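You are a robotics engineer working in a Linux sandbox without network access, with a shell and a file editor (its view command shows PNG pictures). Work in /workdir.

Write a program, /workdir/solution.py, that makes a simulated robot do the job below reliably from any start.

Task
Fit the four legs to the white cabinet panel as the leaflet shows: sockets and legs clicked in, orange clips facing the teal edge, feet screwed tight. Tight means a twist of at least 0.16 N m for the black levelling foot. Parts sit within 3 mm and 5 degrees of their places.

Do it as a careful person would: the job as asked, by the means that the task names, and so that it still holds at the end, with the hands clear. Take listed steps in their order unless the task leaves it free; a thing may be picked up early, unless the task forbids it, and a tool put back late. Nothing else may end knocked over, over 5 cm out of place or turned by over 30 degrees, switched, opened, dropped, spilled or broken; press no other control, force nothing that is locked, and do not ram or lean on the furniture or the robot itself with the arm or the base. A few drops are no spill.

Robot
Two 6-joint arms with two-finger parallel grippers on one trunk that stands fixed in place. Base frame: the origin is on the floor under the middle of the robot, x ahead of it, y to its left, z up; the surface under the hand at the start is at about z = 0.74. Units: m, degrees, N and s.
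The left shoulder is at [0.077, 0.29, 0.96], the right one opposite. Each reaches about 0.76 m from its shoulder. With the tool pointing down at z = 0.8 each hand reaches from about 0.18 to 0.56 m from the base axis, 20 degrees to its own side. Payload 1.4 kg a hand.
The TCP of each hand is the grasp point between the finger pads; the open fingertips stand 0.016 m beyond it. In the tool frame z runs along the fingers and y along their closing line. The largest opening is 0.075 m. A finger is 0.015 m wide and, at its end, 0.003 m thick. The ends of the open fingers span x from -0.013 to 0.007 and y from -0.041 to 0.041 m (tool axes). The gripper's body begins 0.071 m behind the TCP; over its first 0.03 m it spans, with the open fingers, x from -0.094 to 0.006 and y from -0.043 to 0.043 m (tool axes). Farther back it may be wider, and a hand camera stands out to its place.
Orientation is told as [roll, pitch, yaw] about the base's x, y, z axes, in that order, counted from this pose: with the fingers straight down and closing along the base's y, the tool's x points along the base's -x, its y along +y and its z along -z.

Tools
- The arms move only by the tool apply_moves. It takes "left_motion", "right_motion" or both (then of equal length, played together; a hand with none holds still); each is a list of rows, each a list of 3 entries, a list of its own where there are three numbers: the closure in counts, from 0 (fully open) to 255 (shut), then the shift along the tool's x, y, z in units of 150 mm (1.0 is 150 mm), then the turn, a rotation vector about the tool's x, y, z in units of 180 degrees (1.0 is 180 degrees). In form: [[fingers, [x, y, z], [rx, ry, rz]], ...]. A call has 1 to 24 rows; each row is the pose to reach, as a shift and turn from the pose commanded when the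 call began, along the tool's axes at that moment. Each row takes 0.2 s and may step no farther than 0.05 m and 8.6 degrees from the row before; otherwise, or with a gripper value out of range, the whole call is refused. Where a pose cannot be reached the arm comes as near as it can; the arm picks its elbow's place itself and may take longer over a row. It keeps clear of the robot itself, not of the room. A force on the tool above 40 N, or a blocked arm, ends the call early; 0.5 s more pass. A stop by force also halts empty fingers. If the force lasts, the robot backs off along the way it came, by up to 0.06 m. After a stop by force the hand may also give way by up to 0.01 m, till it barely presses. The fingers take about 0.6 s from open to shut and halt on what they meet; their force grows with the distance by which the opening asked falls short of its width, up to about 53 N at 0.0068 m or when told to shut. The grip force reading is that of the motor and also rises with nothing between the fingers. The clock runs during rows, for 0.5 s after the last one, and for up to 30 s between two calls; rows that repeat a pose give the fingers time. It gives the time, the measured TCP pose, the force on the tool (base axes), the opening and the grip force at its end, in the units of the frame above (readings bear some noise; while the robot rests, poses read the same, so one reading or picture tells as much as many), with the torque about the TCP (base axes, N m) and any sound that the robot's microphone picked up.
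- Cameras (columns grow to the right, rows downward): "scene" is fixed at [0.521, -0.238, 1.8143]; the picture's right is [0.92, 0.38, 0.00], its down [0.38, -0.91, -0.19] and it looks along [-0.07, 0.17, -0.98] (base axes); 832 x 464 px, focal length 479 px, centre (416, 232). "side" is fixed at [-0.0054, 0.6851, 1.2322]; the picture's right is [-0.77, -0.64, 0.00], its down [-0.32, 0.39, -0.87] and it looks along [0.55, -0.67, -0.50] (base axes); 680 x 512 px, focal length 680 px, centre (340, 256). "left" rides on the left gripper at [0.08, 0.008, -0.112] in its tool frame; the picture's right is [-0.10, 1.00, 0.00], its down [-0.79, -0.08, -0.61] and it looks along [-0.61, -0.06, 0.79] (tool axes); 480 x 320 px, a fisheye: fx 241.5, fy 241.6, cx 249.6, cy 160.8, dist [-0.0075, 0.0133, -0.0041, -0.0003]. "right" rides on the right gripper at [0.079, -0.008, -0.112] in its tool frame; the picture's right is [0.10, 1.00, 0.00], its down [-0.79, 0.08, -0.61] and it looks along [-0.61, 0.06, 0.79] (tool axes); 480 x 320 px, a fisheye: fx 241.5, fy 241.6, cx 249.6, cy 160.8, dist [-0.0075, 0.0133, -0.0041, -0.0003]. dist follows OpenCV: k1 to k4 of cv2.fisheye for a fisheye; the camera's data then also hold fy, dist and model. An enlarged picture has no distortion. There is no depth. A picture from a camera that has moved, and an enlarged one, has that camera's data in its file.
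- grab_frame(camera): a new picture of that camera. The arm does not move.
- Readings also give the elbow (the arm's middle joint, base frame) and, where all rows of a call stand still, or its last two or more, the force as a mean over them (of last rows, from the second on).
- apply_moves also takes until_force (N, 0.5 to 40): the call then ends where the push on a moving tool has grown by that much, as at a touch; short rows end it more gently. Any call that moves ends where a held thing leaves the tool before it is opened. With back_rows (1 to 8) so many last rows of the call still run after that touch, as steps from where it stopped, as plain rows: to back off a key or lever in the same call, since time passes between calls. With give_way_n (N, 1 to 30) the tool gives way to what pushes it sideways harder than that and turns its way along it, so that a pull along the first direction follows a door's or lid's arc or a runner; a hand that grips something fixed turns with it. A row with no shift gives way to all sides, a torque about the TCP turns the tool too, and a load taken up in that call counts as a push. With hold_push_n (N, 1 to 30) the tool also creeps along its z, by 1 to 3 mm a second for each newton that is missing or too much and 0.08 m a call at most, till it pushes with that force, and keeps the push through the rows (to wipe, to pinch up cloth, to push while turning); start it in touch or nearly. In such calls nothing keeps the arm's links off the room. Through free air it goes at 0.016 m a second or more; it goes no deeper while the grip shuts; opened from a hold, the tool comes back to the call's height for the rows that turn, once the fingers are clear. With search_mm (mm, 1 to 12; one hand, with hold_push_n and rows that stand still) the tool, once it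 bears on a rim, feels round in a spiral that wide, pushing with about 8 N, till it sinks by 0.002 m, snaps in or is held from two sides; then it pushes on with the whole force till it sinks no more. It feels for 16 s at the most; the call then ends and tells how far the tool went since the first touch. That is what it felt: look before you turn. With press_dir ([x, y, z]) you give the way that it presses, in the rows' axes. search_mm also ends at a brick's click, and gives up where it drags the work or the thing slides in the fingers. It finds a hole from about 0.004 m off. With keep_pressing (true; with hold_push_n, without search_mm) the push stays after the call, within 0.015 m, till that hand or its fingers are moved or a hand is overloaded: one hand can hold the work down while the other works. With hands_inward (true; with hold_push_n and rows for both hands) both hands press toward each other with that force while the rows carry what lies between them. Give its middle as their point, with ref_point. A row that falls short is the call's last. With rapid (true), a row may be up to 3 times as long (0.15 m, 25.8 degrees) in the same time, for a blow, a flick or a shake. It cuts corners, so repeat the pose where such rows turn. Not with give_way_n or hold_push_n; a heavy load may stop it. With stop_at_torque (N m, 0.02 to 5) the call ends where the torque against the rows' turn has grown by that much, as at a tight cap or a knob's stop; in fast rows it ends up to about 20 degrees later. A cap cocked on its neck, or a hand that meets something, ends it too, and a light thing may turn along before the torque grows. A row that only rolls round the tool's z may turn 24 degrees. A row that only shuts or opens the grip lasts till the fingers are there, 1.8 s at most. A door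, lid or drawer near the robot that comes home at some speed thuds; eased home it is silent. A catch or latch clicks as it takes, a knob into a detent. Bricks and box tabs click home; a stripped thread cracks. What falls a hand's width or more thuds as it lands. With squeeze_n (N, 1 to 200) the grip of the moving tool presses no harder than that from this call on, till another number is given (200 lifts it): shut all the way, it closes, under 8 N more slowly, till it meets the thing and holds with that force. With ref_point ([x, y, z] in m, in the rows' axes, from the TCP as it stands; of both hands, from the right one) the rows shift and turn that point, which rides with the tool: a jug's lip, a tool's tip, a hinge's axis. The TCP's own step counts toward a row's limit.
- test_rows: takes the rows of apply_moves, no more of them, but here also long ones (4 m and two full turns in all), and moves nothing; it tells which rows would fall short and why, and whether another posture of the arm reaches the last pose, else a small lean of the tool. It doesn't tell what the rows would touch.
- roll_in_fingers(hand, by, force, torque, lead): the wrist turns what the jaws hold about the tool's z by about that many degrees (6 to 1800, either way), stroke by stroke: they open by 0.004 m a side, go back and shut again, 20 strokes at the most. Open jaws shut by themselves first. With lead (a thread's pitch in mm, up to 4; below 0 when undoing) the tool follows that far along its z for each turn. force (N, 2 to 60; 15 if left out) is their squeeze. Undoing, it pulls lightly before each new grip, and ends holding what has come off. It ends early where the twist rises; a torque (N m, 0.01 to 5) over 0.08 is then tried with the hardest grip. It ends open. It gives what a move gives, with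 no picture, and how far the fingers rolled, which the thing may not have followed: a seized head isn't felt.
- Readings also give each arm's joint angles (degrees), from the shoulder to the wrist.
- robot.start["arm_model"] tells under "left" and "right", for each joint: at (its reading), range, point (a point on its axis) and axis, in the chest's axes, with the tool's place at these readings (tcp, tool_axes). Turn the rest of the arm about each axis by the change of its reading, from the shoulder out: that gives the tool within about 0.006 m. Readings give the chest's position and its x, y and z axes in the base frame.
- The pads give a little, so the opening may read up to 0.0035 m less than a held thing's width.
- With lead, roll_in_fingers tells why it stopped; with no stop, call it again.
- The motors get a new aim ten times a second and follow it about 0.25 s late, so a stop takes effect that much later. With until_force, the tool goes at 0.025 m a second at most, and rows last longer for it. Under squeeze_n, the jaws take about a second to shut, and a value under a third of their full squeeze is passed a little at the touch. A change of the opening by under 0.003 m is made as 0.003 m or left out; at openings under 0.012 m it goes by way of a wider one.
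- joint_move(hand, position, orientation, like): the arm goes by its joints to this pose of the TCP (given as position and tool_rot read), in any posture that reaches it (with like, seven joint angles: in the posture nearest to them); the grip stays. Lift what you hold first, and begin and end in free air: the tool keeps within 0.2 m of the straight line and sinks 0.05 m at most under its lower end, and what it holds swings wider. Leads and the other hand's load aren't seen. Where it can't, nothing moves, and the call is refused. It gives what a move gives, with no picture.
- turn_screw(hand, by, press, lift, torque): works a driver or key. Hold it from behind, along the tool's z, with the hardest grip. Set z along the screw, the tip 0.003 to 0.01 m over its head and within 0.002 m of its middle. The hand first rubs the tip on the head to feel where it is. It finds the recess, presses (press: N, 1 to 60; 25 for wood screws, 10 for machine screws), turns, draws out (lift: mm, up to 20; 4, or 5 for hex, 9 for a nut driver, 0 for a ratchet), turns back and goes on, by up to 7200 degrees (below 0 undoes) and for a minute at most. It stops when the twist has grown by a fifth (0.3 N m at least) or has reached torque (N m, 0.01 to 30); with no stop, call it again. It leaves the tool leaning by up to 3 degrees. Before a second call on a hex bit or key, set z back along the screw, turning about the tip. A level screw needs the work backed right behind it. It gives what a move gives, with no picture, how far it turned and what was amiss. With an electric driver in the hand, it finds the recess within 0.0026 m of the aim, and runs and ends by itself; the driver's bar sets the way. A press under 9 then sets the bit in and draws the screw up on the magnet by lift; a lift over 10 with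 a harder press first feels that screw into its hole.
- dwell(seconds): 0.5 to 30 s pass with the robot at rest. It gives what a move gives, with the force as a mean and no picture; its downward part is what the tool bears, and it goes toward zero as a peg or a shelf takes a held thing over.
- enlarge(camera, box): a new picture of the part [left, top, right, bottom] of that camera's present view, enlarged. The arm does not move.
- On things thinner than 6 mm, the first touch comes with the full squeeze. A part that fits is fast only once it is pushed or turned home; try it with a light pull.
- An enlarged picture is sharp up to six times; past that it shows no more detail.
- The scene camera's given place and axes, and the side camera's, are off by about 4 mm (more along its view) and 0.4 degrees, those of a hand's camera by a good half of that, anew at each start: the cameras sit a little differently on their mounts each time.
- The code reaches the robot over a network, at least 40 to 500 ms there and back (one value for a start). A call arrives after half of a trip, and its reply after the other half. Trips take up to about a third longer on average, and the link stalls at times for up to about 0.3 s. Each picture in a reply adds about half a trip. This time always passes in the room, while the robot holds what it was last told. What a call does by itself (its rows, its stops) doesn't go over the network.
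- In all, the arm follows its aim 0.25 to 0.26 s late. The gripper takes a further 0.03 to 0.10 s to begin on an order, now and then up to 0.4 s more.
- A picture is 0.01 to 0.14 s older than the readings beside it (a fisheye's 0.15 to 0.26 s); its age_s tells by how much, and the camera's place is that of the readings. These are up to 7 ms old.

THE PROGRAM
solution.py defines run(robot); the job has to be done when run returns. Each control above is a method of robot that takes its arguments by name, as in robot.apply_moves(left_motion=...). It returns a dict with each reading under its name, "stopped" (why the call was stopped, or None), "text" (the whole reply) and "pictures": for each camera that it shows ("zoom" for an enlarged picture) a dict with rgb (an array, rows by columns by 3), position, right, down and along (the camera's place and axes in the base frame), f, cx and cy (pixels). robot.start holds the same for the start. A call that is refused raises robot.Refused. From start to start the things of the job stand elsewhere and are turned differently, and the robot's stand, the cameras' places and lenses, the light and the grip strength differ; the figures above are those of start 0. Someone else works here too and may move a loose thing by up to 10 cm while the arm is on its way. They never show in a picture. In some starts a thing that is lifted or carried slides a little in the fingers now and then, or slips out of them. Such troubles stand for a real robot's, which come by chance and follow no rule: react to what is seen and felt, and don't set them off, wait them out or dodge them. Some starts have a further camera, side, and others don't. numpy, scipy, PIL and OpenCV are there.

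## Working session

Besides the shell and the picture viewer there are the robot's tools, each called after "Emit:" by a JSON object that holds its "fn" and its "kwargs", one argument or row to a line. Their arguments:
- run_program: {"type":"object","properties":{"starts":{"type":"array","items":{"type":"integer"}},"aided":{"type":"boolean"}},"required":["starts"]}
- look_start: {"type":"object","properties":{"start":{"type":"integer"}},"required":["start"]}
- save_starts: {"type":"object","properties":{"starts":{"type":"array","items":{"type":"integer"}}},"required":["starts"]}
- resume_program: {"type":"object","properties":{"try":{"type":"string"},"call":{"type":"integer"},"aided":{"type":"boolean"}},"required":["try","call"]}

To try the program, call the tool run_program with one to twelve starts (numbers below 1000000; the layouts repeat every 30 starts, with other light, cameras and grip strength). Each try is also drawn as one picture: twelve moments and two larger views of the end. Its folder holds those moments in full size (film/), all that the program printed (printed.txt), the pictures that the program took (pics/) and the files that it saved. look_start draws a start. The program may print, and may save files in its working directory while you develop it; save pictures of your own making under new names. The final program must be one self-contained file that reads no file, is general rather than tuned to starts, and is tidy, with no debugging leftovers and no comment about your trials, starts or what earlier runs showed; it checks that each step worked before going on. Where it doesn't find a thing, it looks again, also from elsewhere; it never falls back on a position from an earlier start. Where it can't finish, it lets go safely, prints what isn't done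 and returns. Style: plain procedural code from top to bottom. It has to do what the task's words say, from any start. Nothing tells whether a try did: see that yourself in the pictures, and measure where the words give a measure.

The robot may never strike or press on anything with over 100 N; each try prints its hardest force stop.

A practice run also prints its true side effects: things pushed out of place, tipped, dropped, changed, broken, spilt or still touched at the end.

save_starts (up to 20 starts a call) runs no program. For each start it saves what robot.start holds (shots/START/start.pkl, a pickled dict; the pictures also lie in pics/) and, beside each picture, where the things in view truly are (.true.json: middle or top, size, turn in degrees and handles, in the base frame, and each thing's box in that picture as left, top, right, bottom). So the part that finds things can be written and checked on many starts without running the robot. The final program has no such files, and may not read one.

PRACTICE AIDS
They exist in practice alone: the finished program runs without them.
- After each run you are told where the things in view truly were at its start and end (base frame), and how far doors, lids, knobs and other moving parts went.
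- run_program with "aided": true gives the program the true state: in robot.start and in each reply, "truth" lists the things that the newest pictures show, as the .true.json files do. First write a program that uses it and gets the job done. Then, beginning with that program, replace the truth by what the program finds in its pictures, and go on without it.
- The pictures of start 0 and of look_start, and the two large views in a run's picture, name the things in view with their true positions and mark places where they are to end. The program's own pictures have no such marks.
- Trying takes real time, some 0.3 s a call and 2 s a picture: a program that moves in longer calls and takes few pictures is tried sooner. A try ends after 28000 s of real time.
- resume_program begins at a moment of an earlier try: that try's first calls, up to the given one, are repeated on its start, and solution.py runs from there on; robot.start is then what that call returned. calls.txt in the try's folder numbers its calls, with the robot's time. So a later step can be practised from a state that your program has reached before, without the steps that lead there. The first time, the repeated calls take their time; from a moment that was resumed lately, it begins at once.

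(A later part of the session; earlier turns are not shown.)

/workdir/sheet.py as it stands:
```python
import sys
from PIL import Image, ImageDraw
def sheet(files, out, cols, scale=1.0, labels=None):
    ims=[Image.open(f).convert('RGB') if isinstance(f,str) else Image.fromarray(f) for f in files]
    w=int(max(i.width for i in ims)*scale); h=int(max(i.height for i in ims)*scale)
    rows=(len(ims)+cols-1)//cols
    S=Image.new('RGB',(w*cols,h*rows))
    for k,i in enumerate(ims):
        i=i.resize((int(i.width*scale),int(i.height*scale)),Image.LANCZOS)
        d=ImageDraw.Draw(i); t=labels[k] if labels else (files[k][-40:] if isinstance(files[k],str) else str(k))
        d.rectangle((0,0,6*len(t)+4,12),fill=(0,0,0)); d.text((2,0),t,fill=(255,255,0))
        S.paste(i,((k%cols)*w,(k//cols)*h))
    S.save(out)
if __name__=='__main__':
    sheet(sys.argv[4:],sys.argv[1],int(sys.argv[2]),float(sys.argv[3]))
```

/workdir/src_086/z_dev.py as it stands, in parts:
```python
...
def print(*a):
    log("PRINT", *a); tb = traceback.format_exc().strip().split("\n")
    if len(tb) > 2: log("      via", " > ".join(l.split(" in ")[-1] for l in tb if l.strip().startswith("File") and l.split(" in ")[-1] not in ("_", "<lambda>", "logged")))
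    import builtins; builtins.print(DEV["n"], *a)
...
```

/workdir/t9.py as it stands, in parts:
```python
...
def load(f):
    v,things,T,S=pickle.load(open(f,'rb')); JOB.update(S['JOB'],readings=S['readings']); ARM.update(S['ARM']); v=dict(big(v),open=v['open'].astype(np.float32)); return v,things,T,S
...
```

Emit:
{"fn": "run_program", "kwargs": {
  "starts": [332,333,334,335,336,337,338,339,356,359,353,358]
}}

```text
start 332: the program ran to its end; ended at 2707 s after 1438 calls; force stops 0; side effects: none; picture: runs/086_start332/film.png
truly, at the start (base frame, m): white cabinet panel middle [0.432, -0.029, 0.749], turned -92.0 degrees; orange plinth clip middle [0.563, 0.221, 0.748], turned 175.0 degrees; orange plinth clip middle [0.649, -0.358, 0.748], turned -112.0 degrees; black leg socket middle [0.377, 0.227, 0.764], turned -82.0 degrees; grey cabinet leg middle [0.238, 0.315, 0.756], turned -106.0 degrees; black levelling foot middle [0.229, 0.2, 0.757], turned 158.0 degrees; black leg socket middle [0.411, -0.27, 0.764], turned -87.0 degrees; grey cabinet leg middle [0.491, -0.4, 0.756], turned 140.0 degrees; black levelling foot middle [0.204, -0.132, 0.757], turned 45.0 degrees; black leg socket middle [0.466, 0.239, 0.764], turned -82.0 degrees; grey cabinet leg middle [0.498, 0.35, 0.756], turned 43.0 degrees; black levelling foot middle [0.344, 0.333, 0.757], turned -34.0 degrees; black leg socket middle [0.569, -0.257, 0.76], turned 153.0 degrees; grey cabinet leg middle [0.378, -0.365, 0.756], turned -74.0 degrees; black levelling foot middle [0.259, -0.233, 0.757], turned -172.0 degrees; bar handle middle [0.351, -0.517, 0.894], turned -91.0 degrees
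truly, at the end (base frame, m): white cabinet panel middle [0.43, -0.027, 0.749], turned -92.0 degrees; orange plinth clip middle [0.352, 0.08, 0.794], turned -91.0 degrees; orange plinth clip middle [0.344, -0.129, 0.794], turned -92.0 degrees; black leg socket middle [0.362, 0.08, 0.766], turned 48.0 degrees; grey cabinet leg middle [0.362, 0.08, 0.813], turned 89.0 degrees; black levelling foot middle [0.504, -0.135, 0.859], turned 83.0 degrees; black leg socket middle [0.504, -0.135, 0.766], turned -84.0 degrees; grey cabinet leg middle [0.354, -0.13, 0.813], turned 102.0 degrees; black levelling foot middle [0.362, 0.08, 0.859], turned 8.0 degrees; black leg socket middle [0.511, 0.075, 0.766], turned -78.0 degrees; grey cabinet leg middle [0.511, 0.075, 0.813], turned 94.0 degrees; black levelling foot middle [0.511, 0.075, 0.859], turned -130.0 degrees; black leg socket middle [0.354, -0.13, 0.766], turned -127.0 degrees; grey cabinet leg middle [0.504, -0.135, 0.813], turned 116.0 degrees; black levelling foot middle [0.386, -0.041, 0.783], turned -133.0 degrees; shelf pin box middle [0.274, -0.668, 0.903], turned -86.0 degrees
Setback: the foot does not stand in its place.
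Setback: the foot does not stand in its place.
Setback: the right hand is held up.
Setback: the foot is not where it was.
Setback: the foot is not where it was.
Setback: no foot can be reached.
Setback: the foot is not where it was.
Setback: the foot is not where it was.
Setback: the foot is not where it was.
Setback: the foot is not where it was.
Setback: the foot is not where it was.
Setback: the leg does not stand in its place.
Not done: the foot at hole 3

start 333: the program ran to its end; ended at 2078 s after 1101 calls; force stops 0; side effects: none; picture: runs/086_start333/film.png
truly, at the start (base frame, m): white cabinet panel middle [0.478, 0.02, 0.749], turned -92.0 degrees; orange plinth clip middle [0.498, 0.36, 0.748], turned -117.0 degrees; orange plinth clip middle [0.568, -0.302, 0.748], turned 129.0 degrees; black leg socket middle [0.392, 0.293, 0.76], turned 152.0 degrees; grey cabinet leg middle [0.296, 0.339, 0.756], turned -22.0 degrees; black levelling foot middle [0.301, 0.244, 0.757], turned 13.0 degrees; black leg socket middle [0.385, -0.201, 0.76], turned -108.0 degrees; grey cabinet leg middle [0.261, -0.029, 0.756], turned 40.0 degrees; black levelling foot middle [0.473, -0.344, 0.757], turned 12.0 degrees; black leg socket middle [0.671, 0.329, 0.76], turned 6.0 degrees; grey cabinet leg middle [0.384, 0.377, 0.756], turned -78.0 degrees; black levelling foot middle [0.29, 0.121, 0.757], turned -22.0 degrees; black leg socket middle [0.684, -0.311, 0.76], turned -2.0 degrees; grey cabinet leg middle [0.452, -0.266, 0.756], turned -116.0 degrees; black levelling foot middle [0.332, -0.284, 0.757], turned -171.0 degrees; socket rack middle [0.485, -0.197, 0.748], turned -90.0 degrees
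truly, at the end (base frame, m): white cabinet panel middle [0.474, 0.019, 0.749], turned -93.0 degrees; orange plinth clip middle [0.387, -0.081, 0.794], turned -94.0 degrees; orange plinth clip middle [0.398, 0.128, 0.794], turned -93.0 degrees; black leg socket middle [0.557, 0.12, 0.766], turned 79.0 degrees; grey cabinet leg middle [0.546, -0.09, 0.813], turned 162.0 degrees; black levelling foot middle [0.408, 0.128, 0.859], turned -60.0 degrees; black leg socket middle [0.546, -0.09, 0.766], turned -142.0 degrees; grey cabinet leg middle [0.408, 0.128, 0.813], turned -148.0 degrees; black levelling foot middle [0.546, -0.09, 0.859], turned -157.0 degrees; black leg socket middle [0.408, 0.128, 0.766], turned 44.0 degrees; grey cabinet leg middle [0.557, 0.12, 0.813], turned -134.0 degrees; black levelling foot middle [0.557, 0.12, 0.859], turned 39.0 degrees; black leg socket middle [0.396, -0.082, 0.766], turned 97.0 degrees; grey cabinet leg middle [0.396, -0.082, 0.813], turned -162.0 degrees; black levelling foot middle [0.396, -0.082, 0.859], turned 78.0 degrees; shelf pin box middle [0.324, -0.618, 0.903], turned -86.0 degrees
Setback: the leg does not go in.
All done.

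start 334: the program ran to its end; ended at 2135 s after 1159 calls; force stops 1, the hardest at 40 N; side effects: none; picture: runs/086_start334/film.png
truly, at the start (base frame, m): white cabinet panel middle [0.491, 0.014, 0.749], turned -86.0 degrees; orange plinth clip middle [0.639, 0.359, 0.748], turned -4.0 degrees; orange plinth clip middle [0.593, -0.327, 0.748], turned -122.0 degrees; black leg socket middle [0.372, 0.219, 0.76], turned 88.0 degrees; grey cabinet leg middle [0.526, 0.304, 0.756], turned 80.0 degrees; black levelling foot middle [0.343, 0.321, 0.757], turned -106.0 degrees; black leg socket middle [0.461, -0.2, 0.764], turned -87.0 degrees; grey cabinet leg middle [0.34, -0.228, 0.756], turned 106.0 degrees; black levelling foot middle [0.302, -0.326, 0.757], turned -78.0 degrees; black leg socket middle [0.53, 0.235, 0.764], turned -87.0 degrees; grey cabinet leg middle [0.292, 0.049, 0.756], turned 40.0 degrees; black levelling foot middle [0.442, 0.383, 0.757], turned -144.0 degrees; black leg socket middle [0.647, -0.227, 0.76], turned -162.0 degrees; grey cabinet leg middle [0.473, -0.297, 0.756], turned 46.0 degrees; black levelling foot middle [0.293, -0.137, 0.757], turned 69.0 degrees; bar handle middle [0.401, -0.467, 0.894], turned -91.0 degrees
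truly, at the end (base frame, m): white cabinet panel middle [0.499, 0.021, 0.749], turned -86.0 degrees; orange plinth clip middle [0.41, 0.119, 0.794], turned -84.0 degrees; orange plinth clip middle [0.426, -0.089, 0.794], turned -87.0 degrees; black leg socket middle [0.434, -0.089, 0.766], turned 40.0 degrees; grey cabinet leg middle [0.569, 0.131, 0.813], turned -131.0 degrees; black levelling foot middle [0.42, 0.121, 0.859], turned -12.0 degrees; black leg socket middle [0.584, -0.078, 0.766], turned 7.0 degrees; grey cabinet leg middle [0.584, -0.078, 0.813], turned 159.0 degrees; black levelling foot middle [0.434, -0.089, 0.859], turned 17.0 degrees; black leg socket middle [0.569, 0.131, 0.766], turned -23.0 degrees; grey cabinet leg middle [0.434, -0.089, 0.813], turned 165.0 degrees; black levelling foot middle [0.569, 0.131, 0.859], turned 151.0 degrees; black leg socket middle [0.42, 0.121, 0.766], turned -67.0 degrees; grey cabinet leg middle [0.42, 0.121, 0.813], turned -151.0 degrees; black levelling foot middle [0.584, -0.078, 0.859], turned 7.0 degrees; shelf pin box middle [0.324, -0.618, 0.903], turned -86.0 degrees
Setback: the right arm stopped: stopped in row 5 (right hand): the force on the tool passed its limit at 40 N (the readings are from after the stop); the commanded pose is now the measured one.
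Setback: the foot is not where it was.
All done.

start 335: the program ran to its end; ended at 2698 s after 1338 calls; force stops 0; side effects: none; picture: runs/086_start335/film.png
truly, at the start (base frame, m): white cabinet panel middle [0.571, -0.086, 0.749], turned -90.0 degrees; orange plinth clip middle [0.716, 0.229, 0.748], turned 100.0 degrees; orange plinth clip middle [0.665, -0.404, 0.748], turned -138.0 degrees; black leg socket middle [0.49, 0.139, 0.764], turned -86.0 degrees; grey cabinet leg middle [0.499, 0.253, 0.756], turned -155.0 degrees; black levelling foot middle [0.355, 0.18, 0.757], turned -131.0 degrees; black leg socket middle [0.358, -0.25, 0.76], turned -147.0 degrees; grey cabinet leg middle [0.37, -0.41, 0.756], turned 133.0 degrees; black levelling foot middle [0.777, -0.383, 0.757], turned 128.0 degrees; black leg socket middle [0.58, 0.145, 0.764], turned -86.0 degrees; grey cabinet leg middle [0.624, 0.254, 0.756], turned -11.0 degrees; black levelling foot middle [0.442, 0.225, 0.757], turned -90.0 degrees; black leg socket middle [0.451, -0.297, 0.76], turned 95.0 degrees; grey cabinet leg middle [0.528, -0.412, 0.756], turned -122.0 degrees; black levelling foot middle [0.393, -0.078, 0.757], turned 76.0 degrees; socket rack middle [0.585, -0.297, 0.748], turned -90.0 degrees
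truly, at the end (base frame, m): white cabinet panel middle [0.553, -0.095, 0.749], turned -96.0 degrees; orange plinth clip middle [0.461, -0.19, 0.794], turned -96.0 degrees; orange plinth clip middle [0.484, 0.018, 0.794], turned -95.0 degrees; black leg socket middle [0.493, 0.017, 0.766], turned -97.0 degrees; grey cabinet leg middle [0.642, 0.001, 0.813], turned 120.0 degrees; black levelling foot middle [0.493, 0.017, 0.859], turned -71.0 degrees; black leg socket middle [0.619, -0.208, 0.766], turned -165.0 degrees; grey cabinet leg middle [0.493, 0.017, 0.813], turned 155.0 degrees; black levelling foot middle [0.642, 0.001, 0.859], turned 173.0 degrees; black leg socket middle [0.642, 0.001, 0.766], turned -47.0 degrees; grey cabinet leg middle [0.47, -0.191, 0.813], turned 113.0 degrees; black levelling foot middle [0.47, -0.191, 0.859], turned -106.0 degrees; black leg socket middle [0.47, -0.191, 0.766], turned -88.0 degrees; grey cabinet leg middle [0.619, -0.208, 0.813], turned -160.0 degrees; black levelling foot middle [0.619, -0.208, 0.859], turned 43.0 degrees; shelf pin box middle [0.424, -0.718, 0.903], turned -86.0 degrees
Setback: the socket is not where it was.
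All done.

start 336: the program ran to its end; ended at 2205 s after 1093 calls; force stops 0; side effects: none; picture: runs/086_start336/film.png
truly, at the start (base frame, m): white cabinet panel middle [0.402, 0.02, 0.749], turned -90.0 degrees; orange plinth clip middle [0.5, 0.36, 0.748], turned 121.0 degrees; orange plinth clip middle [0.484, -0.306, 0.748], turned 168.0 degrees; black leg socket middle [0.399, 0.323, 0.76], turned 152.0 degrees; grey cabinet leg middle [0.671, 0.278, 0.756], turned 65.0 degrees; black levelling foot middle [0.221, 0.178, 0.757], turned -177.0 degrees; black leg socket middle [0.429, -0.212, 0.764], turned -80.0 degrees; grey cabinet leg middle [0.235, -0.058, 0.756], turned 162.0 degrees; black levelling foot middle [0.229, -0.202, 0.757], turned 16.0 degrees; black leg socket middle [0.561, 0.228, 0.76], turned 81.0 degrees; grey cabinet leg middle [0.618, 0.379, 0.756], turned -112.0 degrees; black levelling foot middle [0.23, 0.351, 0.757], turned 59.0 degrees; black leg socket middle [0.637, -0.307, 0.76], turned 157.0 degrees; grey cabinet leg middle [0.324, -0.207, 0.756], turned -34.0 degrees; black levelling foot middle [0.233, -0.292, 0.757], turned 18.0 degrees; socket rack middle [0.474, -0.204, 0.748], turned -80.0 degrees
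truly, at the end (base frame, m): white cabinet panel middle [0.403, 0.02, 0.749], turned -91.0 degrees; orange plinth clip middle [0.323, 0.125, 0.794], turned -91.0 degrees; orange plinth clip middle [0.32, -0.085, 0.794], turned -90.0 degrees; black leg socket middle [0.482, 0.124, 0.766], turned -22.0 degrees; grey cabinet leg middle [0.332, 0.125, 0.813], turned 72.0 degrees; black levelling foot middle [0.482, 0.124, 0.859], turned -113.0 degrees; black leg socket middle [0.48, -0.086, 0.766], turned 38.0 degrees; grey cabinet leg middle [0.48, -0.086, 0.813], turned 70.0 degrees; black levelling foot middle [0.48, -0.086, 0.859], turned 141.0 degrees; black leg socket middle [0.332, 0.125, 0.766], turned 9.0 degrees; grey cabinet leg middle [0.482, 0.124, 0.813], turned -136.0 degrees; black levelling foot middle [0.332, 0.125, 0.859], turned -175.0 degrees; black leg socket middle [0.33, -0.085, 0.766], turned -78.0 degrees; grey cabinet leg middle [0.33, -0.085, 0.813], turned 65.0 degrees; black levelling foot middle [0.33, -0.085, 0.859], turned -76.0 degrees; shelf pin box middle [0.274, -0.618, 0.903], turned -86.0 degrees
All done.

start 337: the program ran to its end; ended at 2024 s after 1081 calls; force stops 0; side effects: none; picture: runs/086_start337/film.png
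truly, at the start (base frame, m): white cabinet panel middle [0.352, -0.03, 0.749], turned -90.0 degrees; orange plinth clip middle [0.453, 0.297, 0.748], turned 124.0 degrees; orange plinth clip middle [0.511, -0.32, 0.748], turned 141.0 degrees; black leg socket middle [0.431, 0.185, 0.764], turned -88.0 degrees; grey cabinet leg middle [0.178, 0.095, 0.756], turned -166.0 degrees; black levelling foot middle [0.258, 0.184, 0.757], turned -73.0 degrees; black leg socket middle [0.611, -0.301, 0.76], turned -156.0 degrees; grey cabinet leg middle [0.512, -0.211, 0.756], turned 4.0 degrees; black levelling foot middle [0.309, -0.365, 0.757], turned -91.0 degrees; black leg socket middle [0.581, 0.3, 0.76], turned 131.0 degrees; grey cabinet leg middle [0.268, 0.363, 0.756], turned -155.0 degrees; black levelling foot middle [0.228, 0.272, 0.757], turned -94.0 degrees; black leg socket middle [0.276, -0.285, 0.76], turned -34.0 degrees; grey cabinet leg middle [0.195, -0.357, 0.756], turned 166.0 degrees; black levelling foot middle [0.185, -0.25, 0.757], turned -132.0 degrees; socket rack middle [0.375, -0.238, 0.748], turned -93.0 degrees
truly, at the end (base frame, m): white cabinet panel middle [0.35, -0.026, 0.749], turned -93.0 degrees; orange plinth clip middle [0.263, -0.127, 0.794], turned -93.0 degrees; orange plinth clip middle [0.274, 0.082, 0.794], turned -92.0 degrees; black leg socket middle [0.433, 0.075, 0.766], turned 4.0 degrees; grey cabinet leg middle [0.433, 0.075, 0.813], turned 42.0 degrees; black levelling foot middle [0.433, 0.075, 0.859], turned -61.0 degrees; black leg socket middle [0.422, -0.135, 0.766], turned -110.0 degrees; grey cabinet leg middle [0.422, -0.135, 0.813], turned -138.0 degrees; black levelling foot middle [0.422, -0.135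, 0.859], turned 30.0 degrees; black leg socket middle [0.283, 0.083, 0.766], turned 40.0 degrees; grey cabinet leg middle [0.283, 0.083, 0.813], turned 73.0 degrees; black levelling foot middle [0.283, 0.083, 0.859], turned 56.0 degrees; black leg socket middle [0.272, -0.127, 0.766], turned -2.0 degrees; grey cabinet leg middle [0.272, -0.127, 0.813], turned -57.0 degrees; black levelling foot middle [0.272, -0.127, 0.859], turned -25.0 degrees; shelf pin box middle [0.224, -0.668, 0.903], turned -86.0 degrees
Setback: the socket is not where it was.
All done.

start 338: the program ran to its end; ended at 2919 s after 1420 calls; force stops 0; side effects: none; picture: runs/086_start338/film.png
truly, at the start (base frame, m): white cabinet panel middle [0.552, -0.08, 0.749], turned -90.0 degrees; orange plinth clip middle [0.654, 0.226, 0.748], turned 29.0 degrees; orange plinth clip middle [0.756, -0.409, 0.748], turned -68.0 degrees; black leg socket middle [0.487, 0.122, 0.764], turned -90.0 degrees; grey cabinet leg middle [0.438, 0.262, 0.756], turned 157.0 degrees; black levelling foot middle [0.337, 0.081, 0.757], turned -116.0 degrees; black leg socket middle [0.488, -0.389, 0.76], turned -88.0 degrees; grey cabinet leg middle [0.674, -0.432, 0.756], turned 177.0 degrees; black levelling foot middle [0.361, -0.395, 0.757], turned 1.0 degrees; black leg socket middle [0.524, 0.266, 0.76], turned -92.0 degrees; grey cabinet leg middle [0.727, 0.001, 0.756], turned 7.0 degrees; black levelling foot middle [0.373, 0.217, 0.757], turned 65.0 degrees; black leg socket middle [0.436, -0.28, 0.76], turned -82.0 degrees; grey cabinet leg middle [0.71, -0.297, 0.756], turned -1.0 degrees; black levelling foot middle [0.371, -0.166, 0.757], turned 115.0 degrees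; socket rack middle [0.585, -0.297, 0.748], turned -90.0 degrees
truly, at the end (base frame, m): white cabinet panel middle [0.547, -0.069, 0.749], turned -94.0 degrees; orange plinth clip middle [0.458, -0.167, 0.794], turned -95.0 degrees; orange plinth clip middle [0.474, 0.042, 0.794], turned -94.0 degrees; black leg socket middle [0.632, 0.03, 0.766], turned 156.0 degrees; grey cabinet leg middle [0.617, -0.179, 0.813], turned 120.0 degrees; black levelling foot middle [0.632, 0.03, 0.859], turned 178.0 degrees; black leg socket middle [0.467, -0.168, 0.766], turned 80.0 degrees; grey cabinet leg middle [0.467, -0.168, 0.813], turned 107.0 degrees; black levelling foot middle [0.467, -0.168, 0.859], turned 74.0 degrees; black leg socket middle [0.483, 0.041, 0.766], turned -160.0 degrees; grey cabinet leg middle [0.632, 0.03, 0.813], turned -22.0 degrees; black levelling foot middle [0.483, 0.041, 0.859], turned -109.0 degrees; black leg socket middle [0.617, -0.179, 0.766], turned -127.0 degrees; grey cabinet leg middle [0.483, 0.041, 0.813], turned -135.0 degrees; black levelling foot middle [0.617, -0.179, 0.859], turned 117.0 degrees; shelf pin box middle [0.424, -0.718, 0.903], turned -86.0 degrees
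Setback: the socket is not where it was.
Setback: no good grip on a leg was found.
Setback: the right arm stopped: stopped in row 5 (right hand): the held thing left the tool; the commanded pose is now the measured one.
All done.

start 339: the program ran to its end; ended at 2366 s after 1281 calls; force stops 0; side effects: none; picture: runs/086_start339/film.png
truly, at the start (base frame, m): white cabinet panel middle [0.524, 0.07, 0.749], turned -91.0 degrees; orange plinth clip middle [0.585, 0.385, 0.748], turned -137.0 degrees; orange plinth clip middle [0.73, -0.27, 0.748], turned 25.0 degrees; black leg socket middle [0.332, 0.292, 0.76], turned -1.0 degrees; grey cabinet leg middle [0.746, 0.391, 0.756], turned 109.0 degrees; black levelling foot middle [0.446, 0.372, 0.757], turned 167.0 degrees; black leg socket middle [0.675, -0.175, 0.76], turned -141.0 degrees; grey cabinet leg middle [0.359, -0.291, 0.756], turned -108.0 degrees; black levelling foot middle [0.342, 0.0, 0.757], turned 82.0 degrees; black leg socket middle [0.62, 0.274, 0.764], turned -90.0 degrees; grey cabinet leg middle [0.35, 0.182, 0.756], turned 76.0 degrees; black levelling foot middle [0.335, 0.369, 0.757], turned 10.0 degrees; black leg socket middle [0.476, -0.202, 0.76], turned -78.0 degrees; grey cabinet leg middle [0.506, -0.298, 0.756], turned 143.0 degrees; black levelling foot middle [0.35, -0.21, 0.757], turned -172.0 degrees; socket rack middle [0.528, -0.142, 0.748], turned -89.0 degrees
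truly, at the end (base frame, m): white cabinet panel middle [0.519, 0.068, 0.749], turned -91.0 degrees; orange plinth clip middle [0.435, -0.035, 0.794], turned -92.0 degrees; orange plinth clip middle [0.441, 0.175, 0.794], turned -92.0 degrees; black leg socket middle [0.449, 0.174, 0.766], turned -2.0 degrees; grey cabinet leg middle [0.445, -0.036, 0.813], turned 85.0 degrees; black levelling foot middle [0.599, 0.171, 0.859], turned -162.0 degrees; black leg socket middle [0.595, -0.039, 0.766], turned -82.0 degrees; grey cabinet leg middle [0.599, 0.171, 0.813], turned -130.0 degrees; black levelling foot middle [0.595, -0.039, 0.859], turned 14.0 degrees; black leg socket middle [0.599, 0.171, 0.766], turned -48.0 degrees; grey cabinet leg middle [0.595, -0.039, 0.813], turned -146.0 degrees; black levelling foot middle [0.449, 0.174, 0.859], turned -27.0 degrees; black leg socket middle [0.445, -0.036, 0.766], turned 6.0 degrees; grey cabinet leg middle [0.449, 0.174, 0.813], turned 151.0 degrees; black levelling foot middle [0.445, -0.036, 0.859], turned -159.0 degrees; shelf pin box middle [0.374, -0.568, 0.903], turned -86.0 degrees
Setback: the right arm does not reach there.
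All done.

start 356: the program ran to its end; ended at 2313 s after 1151 calls; force stops 0; side effects: none; picture: runs/086_start356/film.png
truly, at the start (base frame, m): white cabinet panel middle [0.502, 0.07, 0.749], turned -90.0 degrees; orange plinth clip middle [0.456, 0.372, 0.748], turned 177.0 degrees; orange plinth clip middle [0.555, -0.265, 0.748], turned 74.0 degrees; black leg socket middle [0.558, 0.429, 0.76], turned -20.0 degrees; grey cabinet leg middle [0.333, 0.151, 0.756], turned 137.0 degrees; black levelling foot middle [0.367, 0.315, 0.757], turned 162.0 degrees; black leg socket middle [0.504, -0.141, 0.764], turned -92.0 degrees; grey cabinet leg middle [0.652, -0.193, 0.756], turned 97.0 degrees; black levelling foot middle [0.325, -0.069, 0.757], turned 92.0 degrees; black leg socket middle [0.657, 0.309, 0.76], turned -177.0 degrees; grey cabinet leg middle [0.723, 0.377, 0.756], turned 7.0 degrees; black levelling foot middle [0.288, 0.419, 0.757], turned -139.0 degrees; black leg socket middle [0.594, -0.144, 0.764], turned -92.0 degrees; grey cabinet leg middle [0.41, -0.157, 0.756], turned 147.0 degrees; black levelling foot middle [0.444, -0.276, 0.757], turned -42.0 degrees; shelf pin box middle [0.374, -0.568, 0.903], turned -86.0 degrees
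truly, at the end (base frame, m): white cabinet panel middle [0.5, 0.068, 0.749], turned -91.0 degrees; orange plinth clip middle [0.417, -0.036, 0.794], turned -91.0 degrees; orange plinth clip middle [0.421, 0.174, 0.794], turned -90.0 degrees; black leg socket middle [0.43, 0.174, 0.766], turned 128.0 degrees; grey cabinet leg middle [0.576, -0.039, 0.813], turned 129.0 degrees; black levelling foot middle [0.58, 0.171, 0.859], turned 68.0 degrees; black leg socket middle [0.426, -0.036, 0.766], turned -108.0 degrees; grey cabinet leg middle [0.58, 0.171, 0.813], turned 90.0 degrees; black levelling foot middle [0.576, -0.039, 0.859], turned 73.0 degrees; black leg socket middle [0.58, 0.171, 0.766], turned 93.0 degrees; grey cabinet leg middle [0.43, 0.174, 0.813], turned 140.0 degrees; black levelling foot middle [0.43, 0.174, 0.859], turned -160.0 degrees; black leg socket middle [0.576, -0.039, 0.766], turned -58.0 degrees; grey cabinet leg middle [0.426, -0.036, 0.813], turned 74.0 degrees; black levelling foot middle [0.426, -0.036, 0.859], turned -138.0 degrees; shelf pin box middle [0.374, -0.568, 0.903], turned -86.0 degrees
All done.

start 359: the program ran to its end; ended at 2137 s after 1129 calls; force stops 0; side effects: none; picture: runs/086_start359/film.png
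truly, at the start (base frame, m): white cabinet panel middle [0.42, 0.031, 0.749], turned -93.0 degrees; orange plinth clip middle [0.714, 0.306, 0.748], turned -48.0 degrees; orange plinth clip middle [0.596, -0.291, 0.748], turned -104.0 degrees; black leg socket middle [0.324, 0.36, 0.76], turned 122.0 degrees; grey cabinet leg middle [0.591, 0.244, 0.756], turned -85.0 degrees; black levelling foot middle [0.477, 0.37, 0.757], turned -1.0 degrees; black leg socket middle [0.48, -0.182, 0.764], turned -90.0 degrees; grey cabinet leg middle [0.277, -0.252, 0.756], turned -11.0 degrees; black levelling foot middle [0.355, -0.175, 0.757], turned -75.0 degrees; black leg socket middle [0.505, 0.241, 0.764], turned -93.0 degrees; grey cabinet leg middle [0.55, 0.375, 0.756], turned 24.0 degrees; black levelling foot middle [0.269, 0.257, 0.757], turned 48.0 degrees; black leg socket middle [0.422, -0.314, 0.76], turned 50.0 degrees; grey cabinet leg middle [0.703, -0.277, 0.756], turned -73.0 degrees; black levelling foot middle [0.321, -0.366, 0.757], turned -12.0 degrees; socket rack middle [0.46, 0.243, 0.748], turned -93.0 degrees
truly, at the end (base frame, m): white cabinet panel middle [0.408, 0.038, 0.749], turned -97.0 degrees; orange plinth clip middle [0.341, 0.152, 0.794], turned -97.0 degrees; orange plinth clip middle [0.314, -0.056, 0.794], turned -95.0 degrees; black leg socket middle [0.35, 0.151, 0.766], turned 35.0 degrees; grey cabinet leg middle [0.473, -0.076, 0.813], turned -178.0 degrees; black levelling foot middle [0.499, 0.132, 0.859], turned -67.0 degrees; black leg socket middle [0.473, -0.076, 0.766], turned 93.0 degrees; grey cabinet leg middle [0.324, -0.057, 0.813], turned -82.0 degrees; black levelling foot middle [0.473, -0.076, 0.859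], turned -72.0 degrees; black leg socket middle [0.499, 0.132, 0.766], turned 4.0 degrees; grey cabinet leg middle [0.499, 0.132, 0.813], turned 110.0 degrees; black levelling foot middle [0.324, -0.057, 0.859], turned 59.0 degrees; black leg socket middle [0.324, -0.057, 0.766], turned 23.0 degrees; grey cabinet leg middle [0.35, 0.151, 0.813], turned -62.0 degrees; black levelling foot middle [0.35, 0.151, 0.859], turned 58.0 degrees; shelf pin box middle [0.324, -0.618, 0.903], turned -86.0 degrees
Setback: the foot is not where it was.
All done.

start 353: the program ran to its end; ended at 2383 s after 1167 calls; force stops 0; side effects: none; picture: runs/086_start353/film.png
truly, at the start (base frame, m): white cabinet panel middle [0.541, 0.081, 0.749], turned -87.0 degrees; orange plinth clip middle [0.35, 0.389, 0.748], turned -41.0 degrees; orange plinth clip middle [0.668, -0.229, 0.748], turned -6.0 degrees; black leg socket middle [0.331, 0.124, 0.76], turned -2.0 degrees; grey cabinet leg middle [0.316, 0.204, 0.756], turned -71.0 degrees; black levelling foot middle [0.348, 0.297, 0.757], turned 117.0 degrees; black leg socket middle [0.752, -0.178, 0.76], turned -65.0 degrees; grey cabinet leg middle [0.327, 0.048, 0.756], turned 57.0 degrees; black levelling foot middle [0.482, -0.298, 0.757], turned 81.0 degrees; black leg socket middle [0.641, 0.4, 0.76], turned 112.0 degrees; grey cabinet leg middle [0.548, 0.434, 0.756], turned 63.0 degrees; black levelling foot middle [0.457, 0.395, 0.757], turned -127.0 degrees; black leg socket middle [0.462, -0.215, 0.76], turned -52.0 degrees; grey cabinet leg middle [0.343, -0.088, 0.756], turned 130.0 degrees; black levelling foot middle [0.364, -0.273, 0.757], turned -171.0 degrees; socket rack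 middle [0.489, -0.161, 0.748], turned -94.0 degrees
truly, at the end (base frame, m): white cabinet panel middle [0.537, 0.077, 0.749], turned -88.0 degrees; orange plinth clip middle [0.459, -0.03, 0.794], turned -88.0 degrees; orange plinth clip middle [0.453, 0.18, 0.794], turned -89.0 degrees; black leg socket middle [0.469, -0.031, 0.766], turned 176.0 degrees; grey cabinet leg middle [0.462, 0.179, 0.813], turned -157.0 degrees; black levelling foot middle [0.462, 0.179, 0.859], turned -76.0 degrees; black leg socket middle [0.462, 0.179, 0.766], turned 22.0 degrees; grey cabinet leg middle [0.619, -0.026, 0.813], turned -97.0 degrees; black levelling foot middle [0.469, -0.031, 0.859], turned -87.0 degrees; black leg socket middle [0.612, 0.184, 0.766], turned 124.0 degrees; grey cabinet leg middle [0.612, 0.184, 0.813], turned -128.0 degrees; black levelling foot middle [0.612, 0.184, 0.859], turned 178.0 degrees; black leg socket middle [0.619, -0.026, 0.766], turned -11.0 degrees; grey cabinet leg middle [0.469, -0.031, 0.813], turned 137.0 degrees; black levelling foot middle [0.619, -0.026, 0.859], turned -89.0 degrees; shelf pin box middle [0.374, -0.568, 0.903], turned -86.0 degrees
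Setback: the socket is not where it was.
All done.

start 358: the program ran to its end; ended at 2064 s after 1105 calls; force stops 0; side effects: none; picture: runs/086_start358/film.png
truly, at the start (base frame, m): white cabinet panel middle [0.509, 0.059, 0.749], turned 90.0 degrees; orange plinth clip middle [0.718, 0.384, 0.748], turned 139.0 degrees; orange plinth clip middle [0.476, -0.263, 0.748], turned 175.0 degrees; black leg socket middle [0.611, 0.363, 0.76], turned -167.0 degrees; grey cabinet leg middle [0.338, 0.065, 0.756], turned -1.0 degrees; black levelling foot middle [0.384, 0.27, 0.757], turned 15.0 degrees; black leg socket middle [0.574, -0.255, 0.76], turned 155.0 degrees; grey cabinet leg middle [0.401, -0.158, 0.756], turned 125.0 degrees; black levelling foot middle [0.736, -0.22, 0.757], turned 131.0 degrees; black leg socket middle [0.564, 0.276, 0.764], turned -86.0 degrees; grey cabinet leg middle [0.512, 0.396, 0.756], turned -137.0 degrees; black levelling foot middle [0.367, 0.389, 0.757], turned -151.0 degrees; black leg socket middle [0.635, -0.145, 0.76], turned -45.0 degrees; grey cabinet leg middle [0.353, -0.256, 0.756], turned -36.0 degrees; black levelling foot middle [0.289, -0.138, 0.757], turned -136.0 degrees; shelf pin box middle [0.374, -0.568, 0.903], turned -86.0 degrees
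truly, at the end (base frame, m): white cabinet panel middle [0.497, 0.065, 0.749], turned 86.0 degrees; orange plinth clip middle [0.571, -0.045, 0.794], turned 87.0 degrees; orange plinth clip middle [0.585, 0.165, 0.794], turned 86.0 degrees; black leg socket middle [0.412, -0.035, 0.766], turned -172.0 degrees; grey cabinet leg middle [0.412, -0.035, 0.813], turned -159.0 degrees; black levelling foot middle [0.576, 0.165, 0.859], turned -82.0 degrees; black leg socket middle [0.562, -0.045, 0.766], turned 141.0 degrees; grey cabinet leg middle [0.562, -0.045, 0.813], turned 136.0 degrees; black levelling foot middle [0.426, 0.174, 0.859], turned -159.0 degrees; black leg socket middle [0.576, 0.165, 0.766], turned -45.0 degrees; grey cabinet leg middle [0.576, 0.165, 0.813], turned 97.0 degrees; black levelling foot middle [0.412, -0.035, 0.859], turned 85.0 degrees; black leg socket middle [0.426, 0.174, 0.766], turned -64.0 degrees; grey cabinet leg middle [0.426, 0.174, 0.813], turned 140.0 degrees; black levelling foot middle [0.562, -0.045, 0.859], turned 141.0 degrees; shelf pin box middle [0.374, -0.568, 0.903], turned -86.0 degrees
All done.
```

```bash
cd /workdir && cmp solution.py solution_086.py && cat t76.py t77.py && ls runs/086_start332 runs/086_start332/film && ls runs/086_start332/pics | wc -l && head -5 runs/086_start332/calls.txt | cut -c1-200
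```

```text
import sys,re
for run in sys.argv[1:]:
    L=[l.split() for l in open('runs/%s/calls.txt'%run)]
    s=''
    for l in L:
        s+={'apply_moves':'a','enlarge':'e','dwell':'d','joint_move':'J','grab_frame':'\n%s G'%l[0]}.get(l[3],'?')
    print(run); print('\n'.join(re.sub(r'a{6,}',lambda m:'(%d)'%len(m.group()),x)[:150] for x in s.split('\n')))
import sys,glob,re
from sheet import sheet
from PIL import Image
import numpy as np
# run lo hi (calls): pictures taken by those calls
out=[];lab=[]
for spec in sys.argv[1:]:
    run,*cs=spec.split(':')
    calls=[int(l.split()[0]) for l in open('runs/%s/calls.txt'%run) if l.split()[3] in('enlarge','grab_frame')]
    fs=[f for f in sorted(glob.glob('runs/%s/pics/*.png'%run),key=lambda p:int(re.findall(r'/(\d+)_',p)[-1])) if ('zoom' in f or 'scene' in f) and '/000_' not in f]
    assert len(fs)==len(calls),(len(fs),len(calls))
    for c in cs:
        lo,hi=map(int,(c.split('-')*2)[:2]) if '-' not in c else map(int,c.split('-'))
        for k,f in zip(calls,fs):
            if lo<=k<=hi:
                i=Image.open(f).convert('RGB'); i.thumbnail((400,400)); out.append(np.array(i)); lab.append('%s c%d %s'%(run[-3:],k,f.split('/')[-1][:-4]))
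sheet(out,'o.png',5,1.0,lab)
runs/086_start332:
calls.txt
film
film.png
pics
printed.txt
solution.py

runs/086_start332/film:
00_0s.png
01_110s.png
02_268s.png
03_579s.png
04_839s.png
05_1232s.png
06_1687s.png
07_2044s.png
08_2213s.png
09_2378s.png
10_2507s.png
11_2707s.png
740
1 2.2 s joint_move
2 3.7 s joint_move
3 3.9 s grab_frame
4 6.0 s enlarge
5 6.2 s enlarge
```

View /workdir/runs/086_start332/film.png

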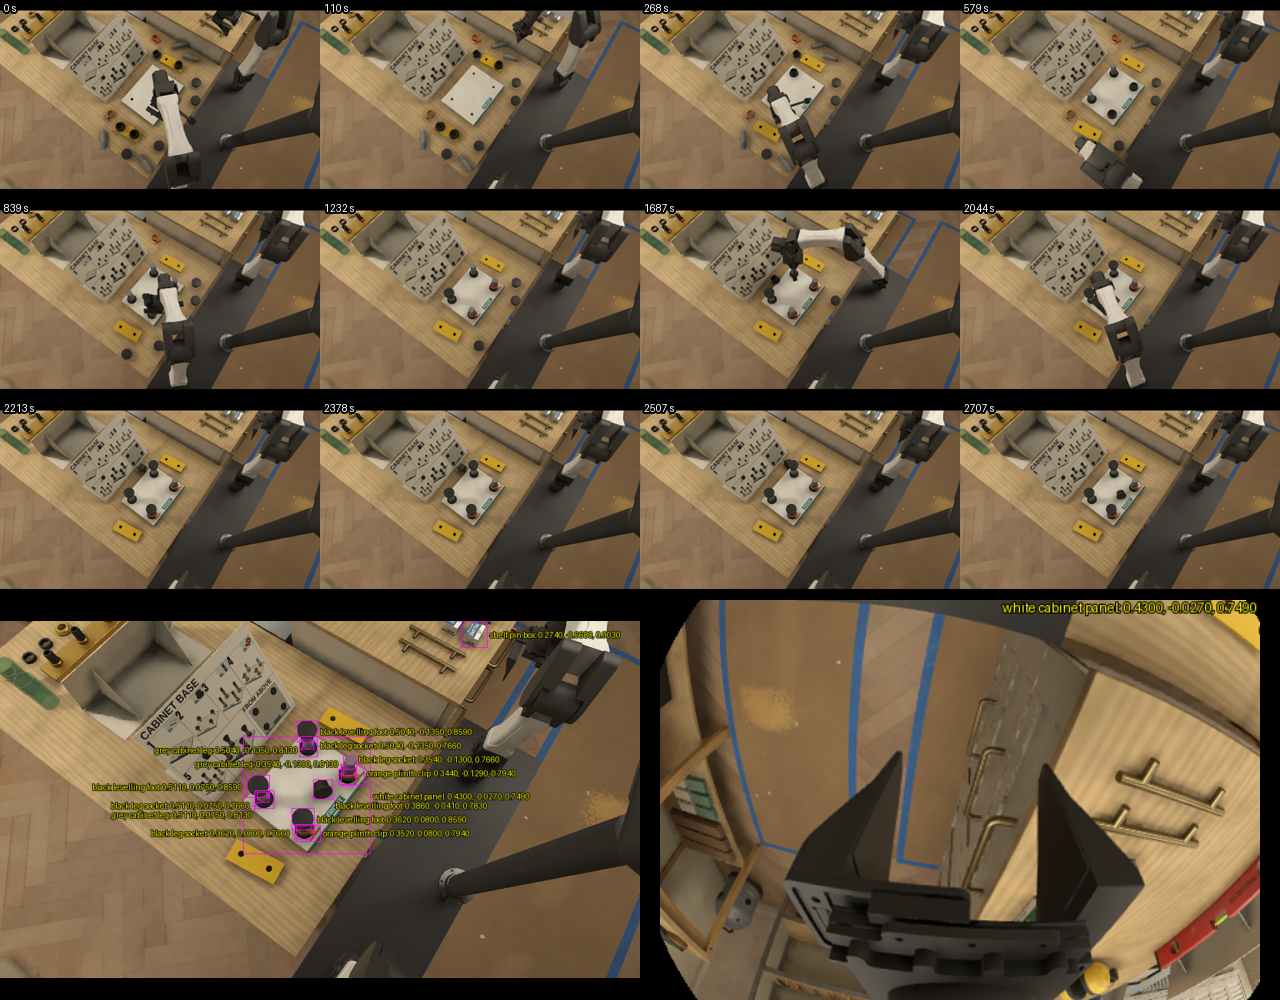

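```bash
cd /workdir && python t76.py 086_start332 | tail -24; awk '$2>1950 && $4=="grab_frame"' runs/086_start332/calls.txt | tr '\n' ';'
```

```text
272 Geeeeeeaaade(6)eeaadeee(9)de(8)J
318 Geeeeeeadae(11)dee(7)de(6)eadeeee(10)de(8)J
386 Geeeeeeadae(9)de(6)de(9)eeaadeee(12)de(7)J
455 Geeeeeeaddaeaaaaaeadee(16)deaJ
497 Geeeeeeaadae(12)eadee(13)JaadeaaJ
547 Geeeeeeadae(7)eadee(15)de(77)J(7)JaaaaaJ
679 Geeeeeeadae(11)eadee(10)deaaJ
721 GeeeeeeaadeaaJ
735 GeeeeeeaadeaJaaadeaaJaadeaaJaadeaaJadeaJaadeaaJadeaJadeadeaJadeaJadeaJadeaJadeaJadeaJadeaJaadeaadae(12)eadee(13)deaaaaaJ
872 Geeeeeeade(8)eadee(10)de(71)J(7)J(6)J
994 Geeeeeeade(7)eadee(11)Jadae(69)J(7)JaaaaaJ
1116 Geeeeeeaadeaade(11)J
1143 Geeeeeeadde(12)J
1167 GeeeeeeadaeaJ
1180 GeeeeeeadeaJ
1192 GeeeeeeaadeadeaadeaaJaadeadeadeadeaaJadeadeaJadeaJadeaJ
1247 GeeeeeeadaeaaJ
1261 GeeeeeeadeaJ
1273 GeeeeeeadeaJ
1285 GeeeeeeadeaJ
1297 Geeeeeeaade(22)J
1331 GeeeeeeadaeaJ
1344 GeeeeeeadeaJaaddeadeaaJadeaJaadeaadae(11)de(10)de(9)eaadeeeaadeaaaaaJ
1432 Geeeeee
1116 2084.4 s grab_frame;1143 2142.2 s grab_frame;1167 2192.9 s grab_frame;1180 2213.0 s grab_frame;1192 2233.6 s grab_frame;1247 2354.2 s grab_frame;1261 2377.8 s grab_frame;1273 2401.3 s grab_frame;1285 2424.2 s grab_frame;1297 2447.6 s grab_frame;1331 2507.1 s grab_frame;1344 2529.9 s grab_frame;1432 2703.7 s grab_frame;
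```

```bash
cd /workdir && python - <<'EOF'
import glob,re
from sheet import sheet
from PIL import Image
import numpy as np
run='086_start332'
L=[l.split() for l in open('runs/%s/calls.txt'%run)]
calls=[int(l[0]) for l in L if l[3] in('enlarge','grab_frame')]
fs=[f for f in sorted(glob.glob('runs/%s/pics/*.png'%run),key=lambda p:int(re.findall(r'/(\d+)_',p)[-1])) if ('zoom' in f or 'scene' in f) and '/000_' not in f]
import json
out=[];lab=[]
for k,f in zip(calls,fs):
    j=json.load(open(f[:-4]+'.json'))
    z=j.get('position',[0,0,2])[2]
    if z<1.5 and (995<=k<=1192 or 1247<=k):
        i=Image.open(f).convert('RGB'); i.thumbnail((320,320)); out.append(np.array(i)); lab.append('c%d'%k)
print(lab)
sheet(out,'o.png',6,1.0,lab)
EOF
```

```text
['c1003', 'c1011', 'c1014', 'c1015', 'c1031', 'c1126', 'c1130', 'c1153', 'c1177', 'c1189', 'c1257', 'c1270', 'c1282', 'c1294', 'c1307', 'c1341', 'c1353', 'c1360', 'c1363', 'c1369', 'c1375', 'c1380', 'c1393', 'c1405', 'c1415', 'c1419', 'c1420', 'c1421', 'c1425']
```

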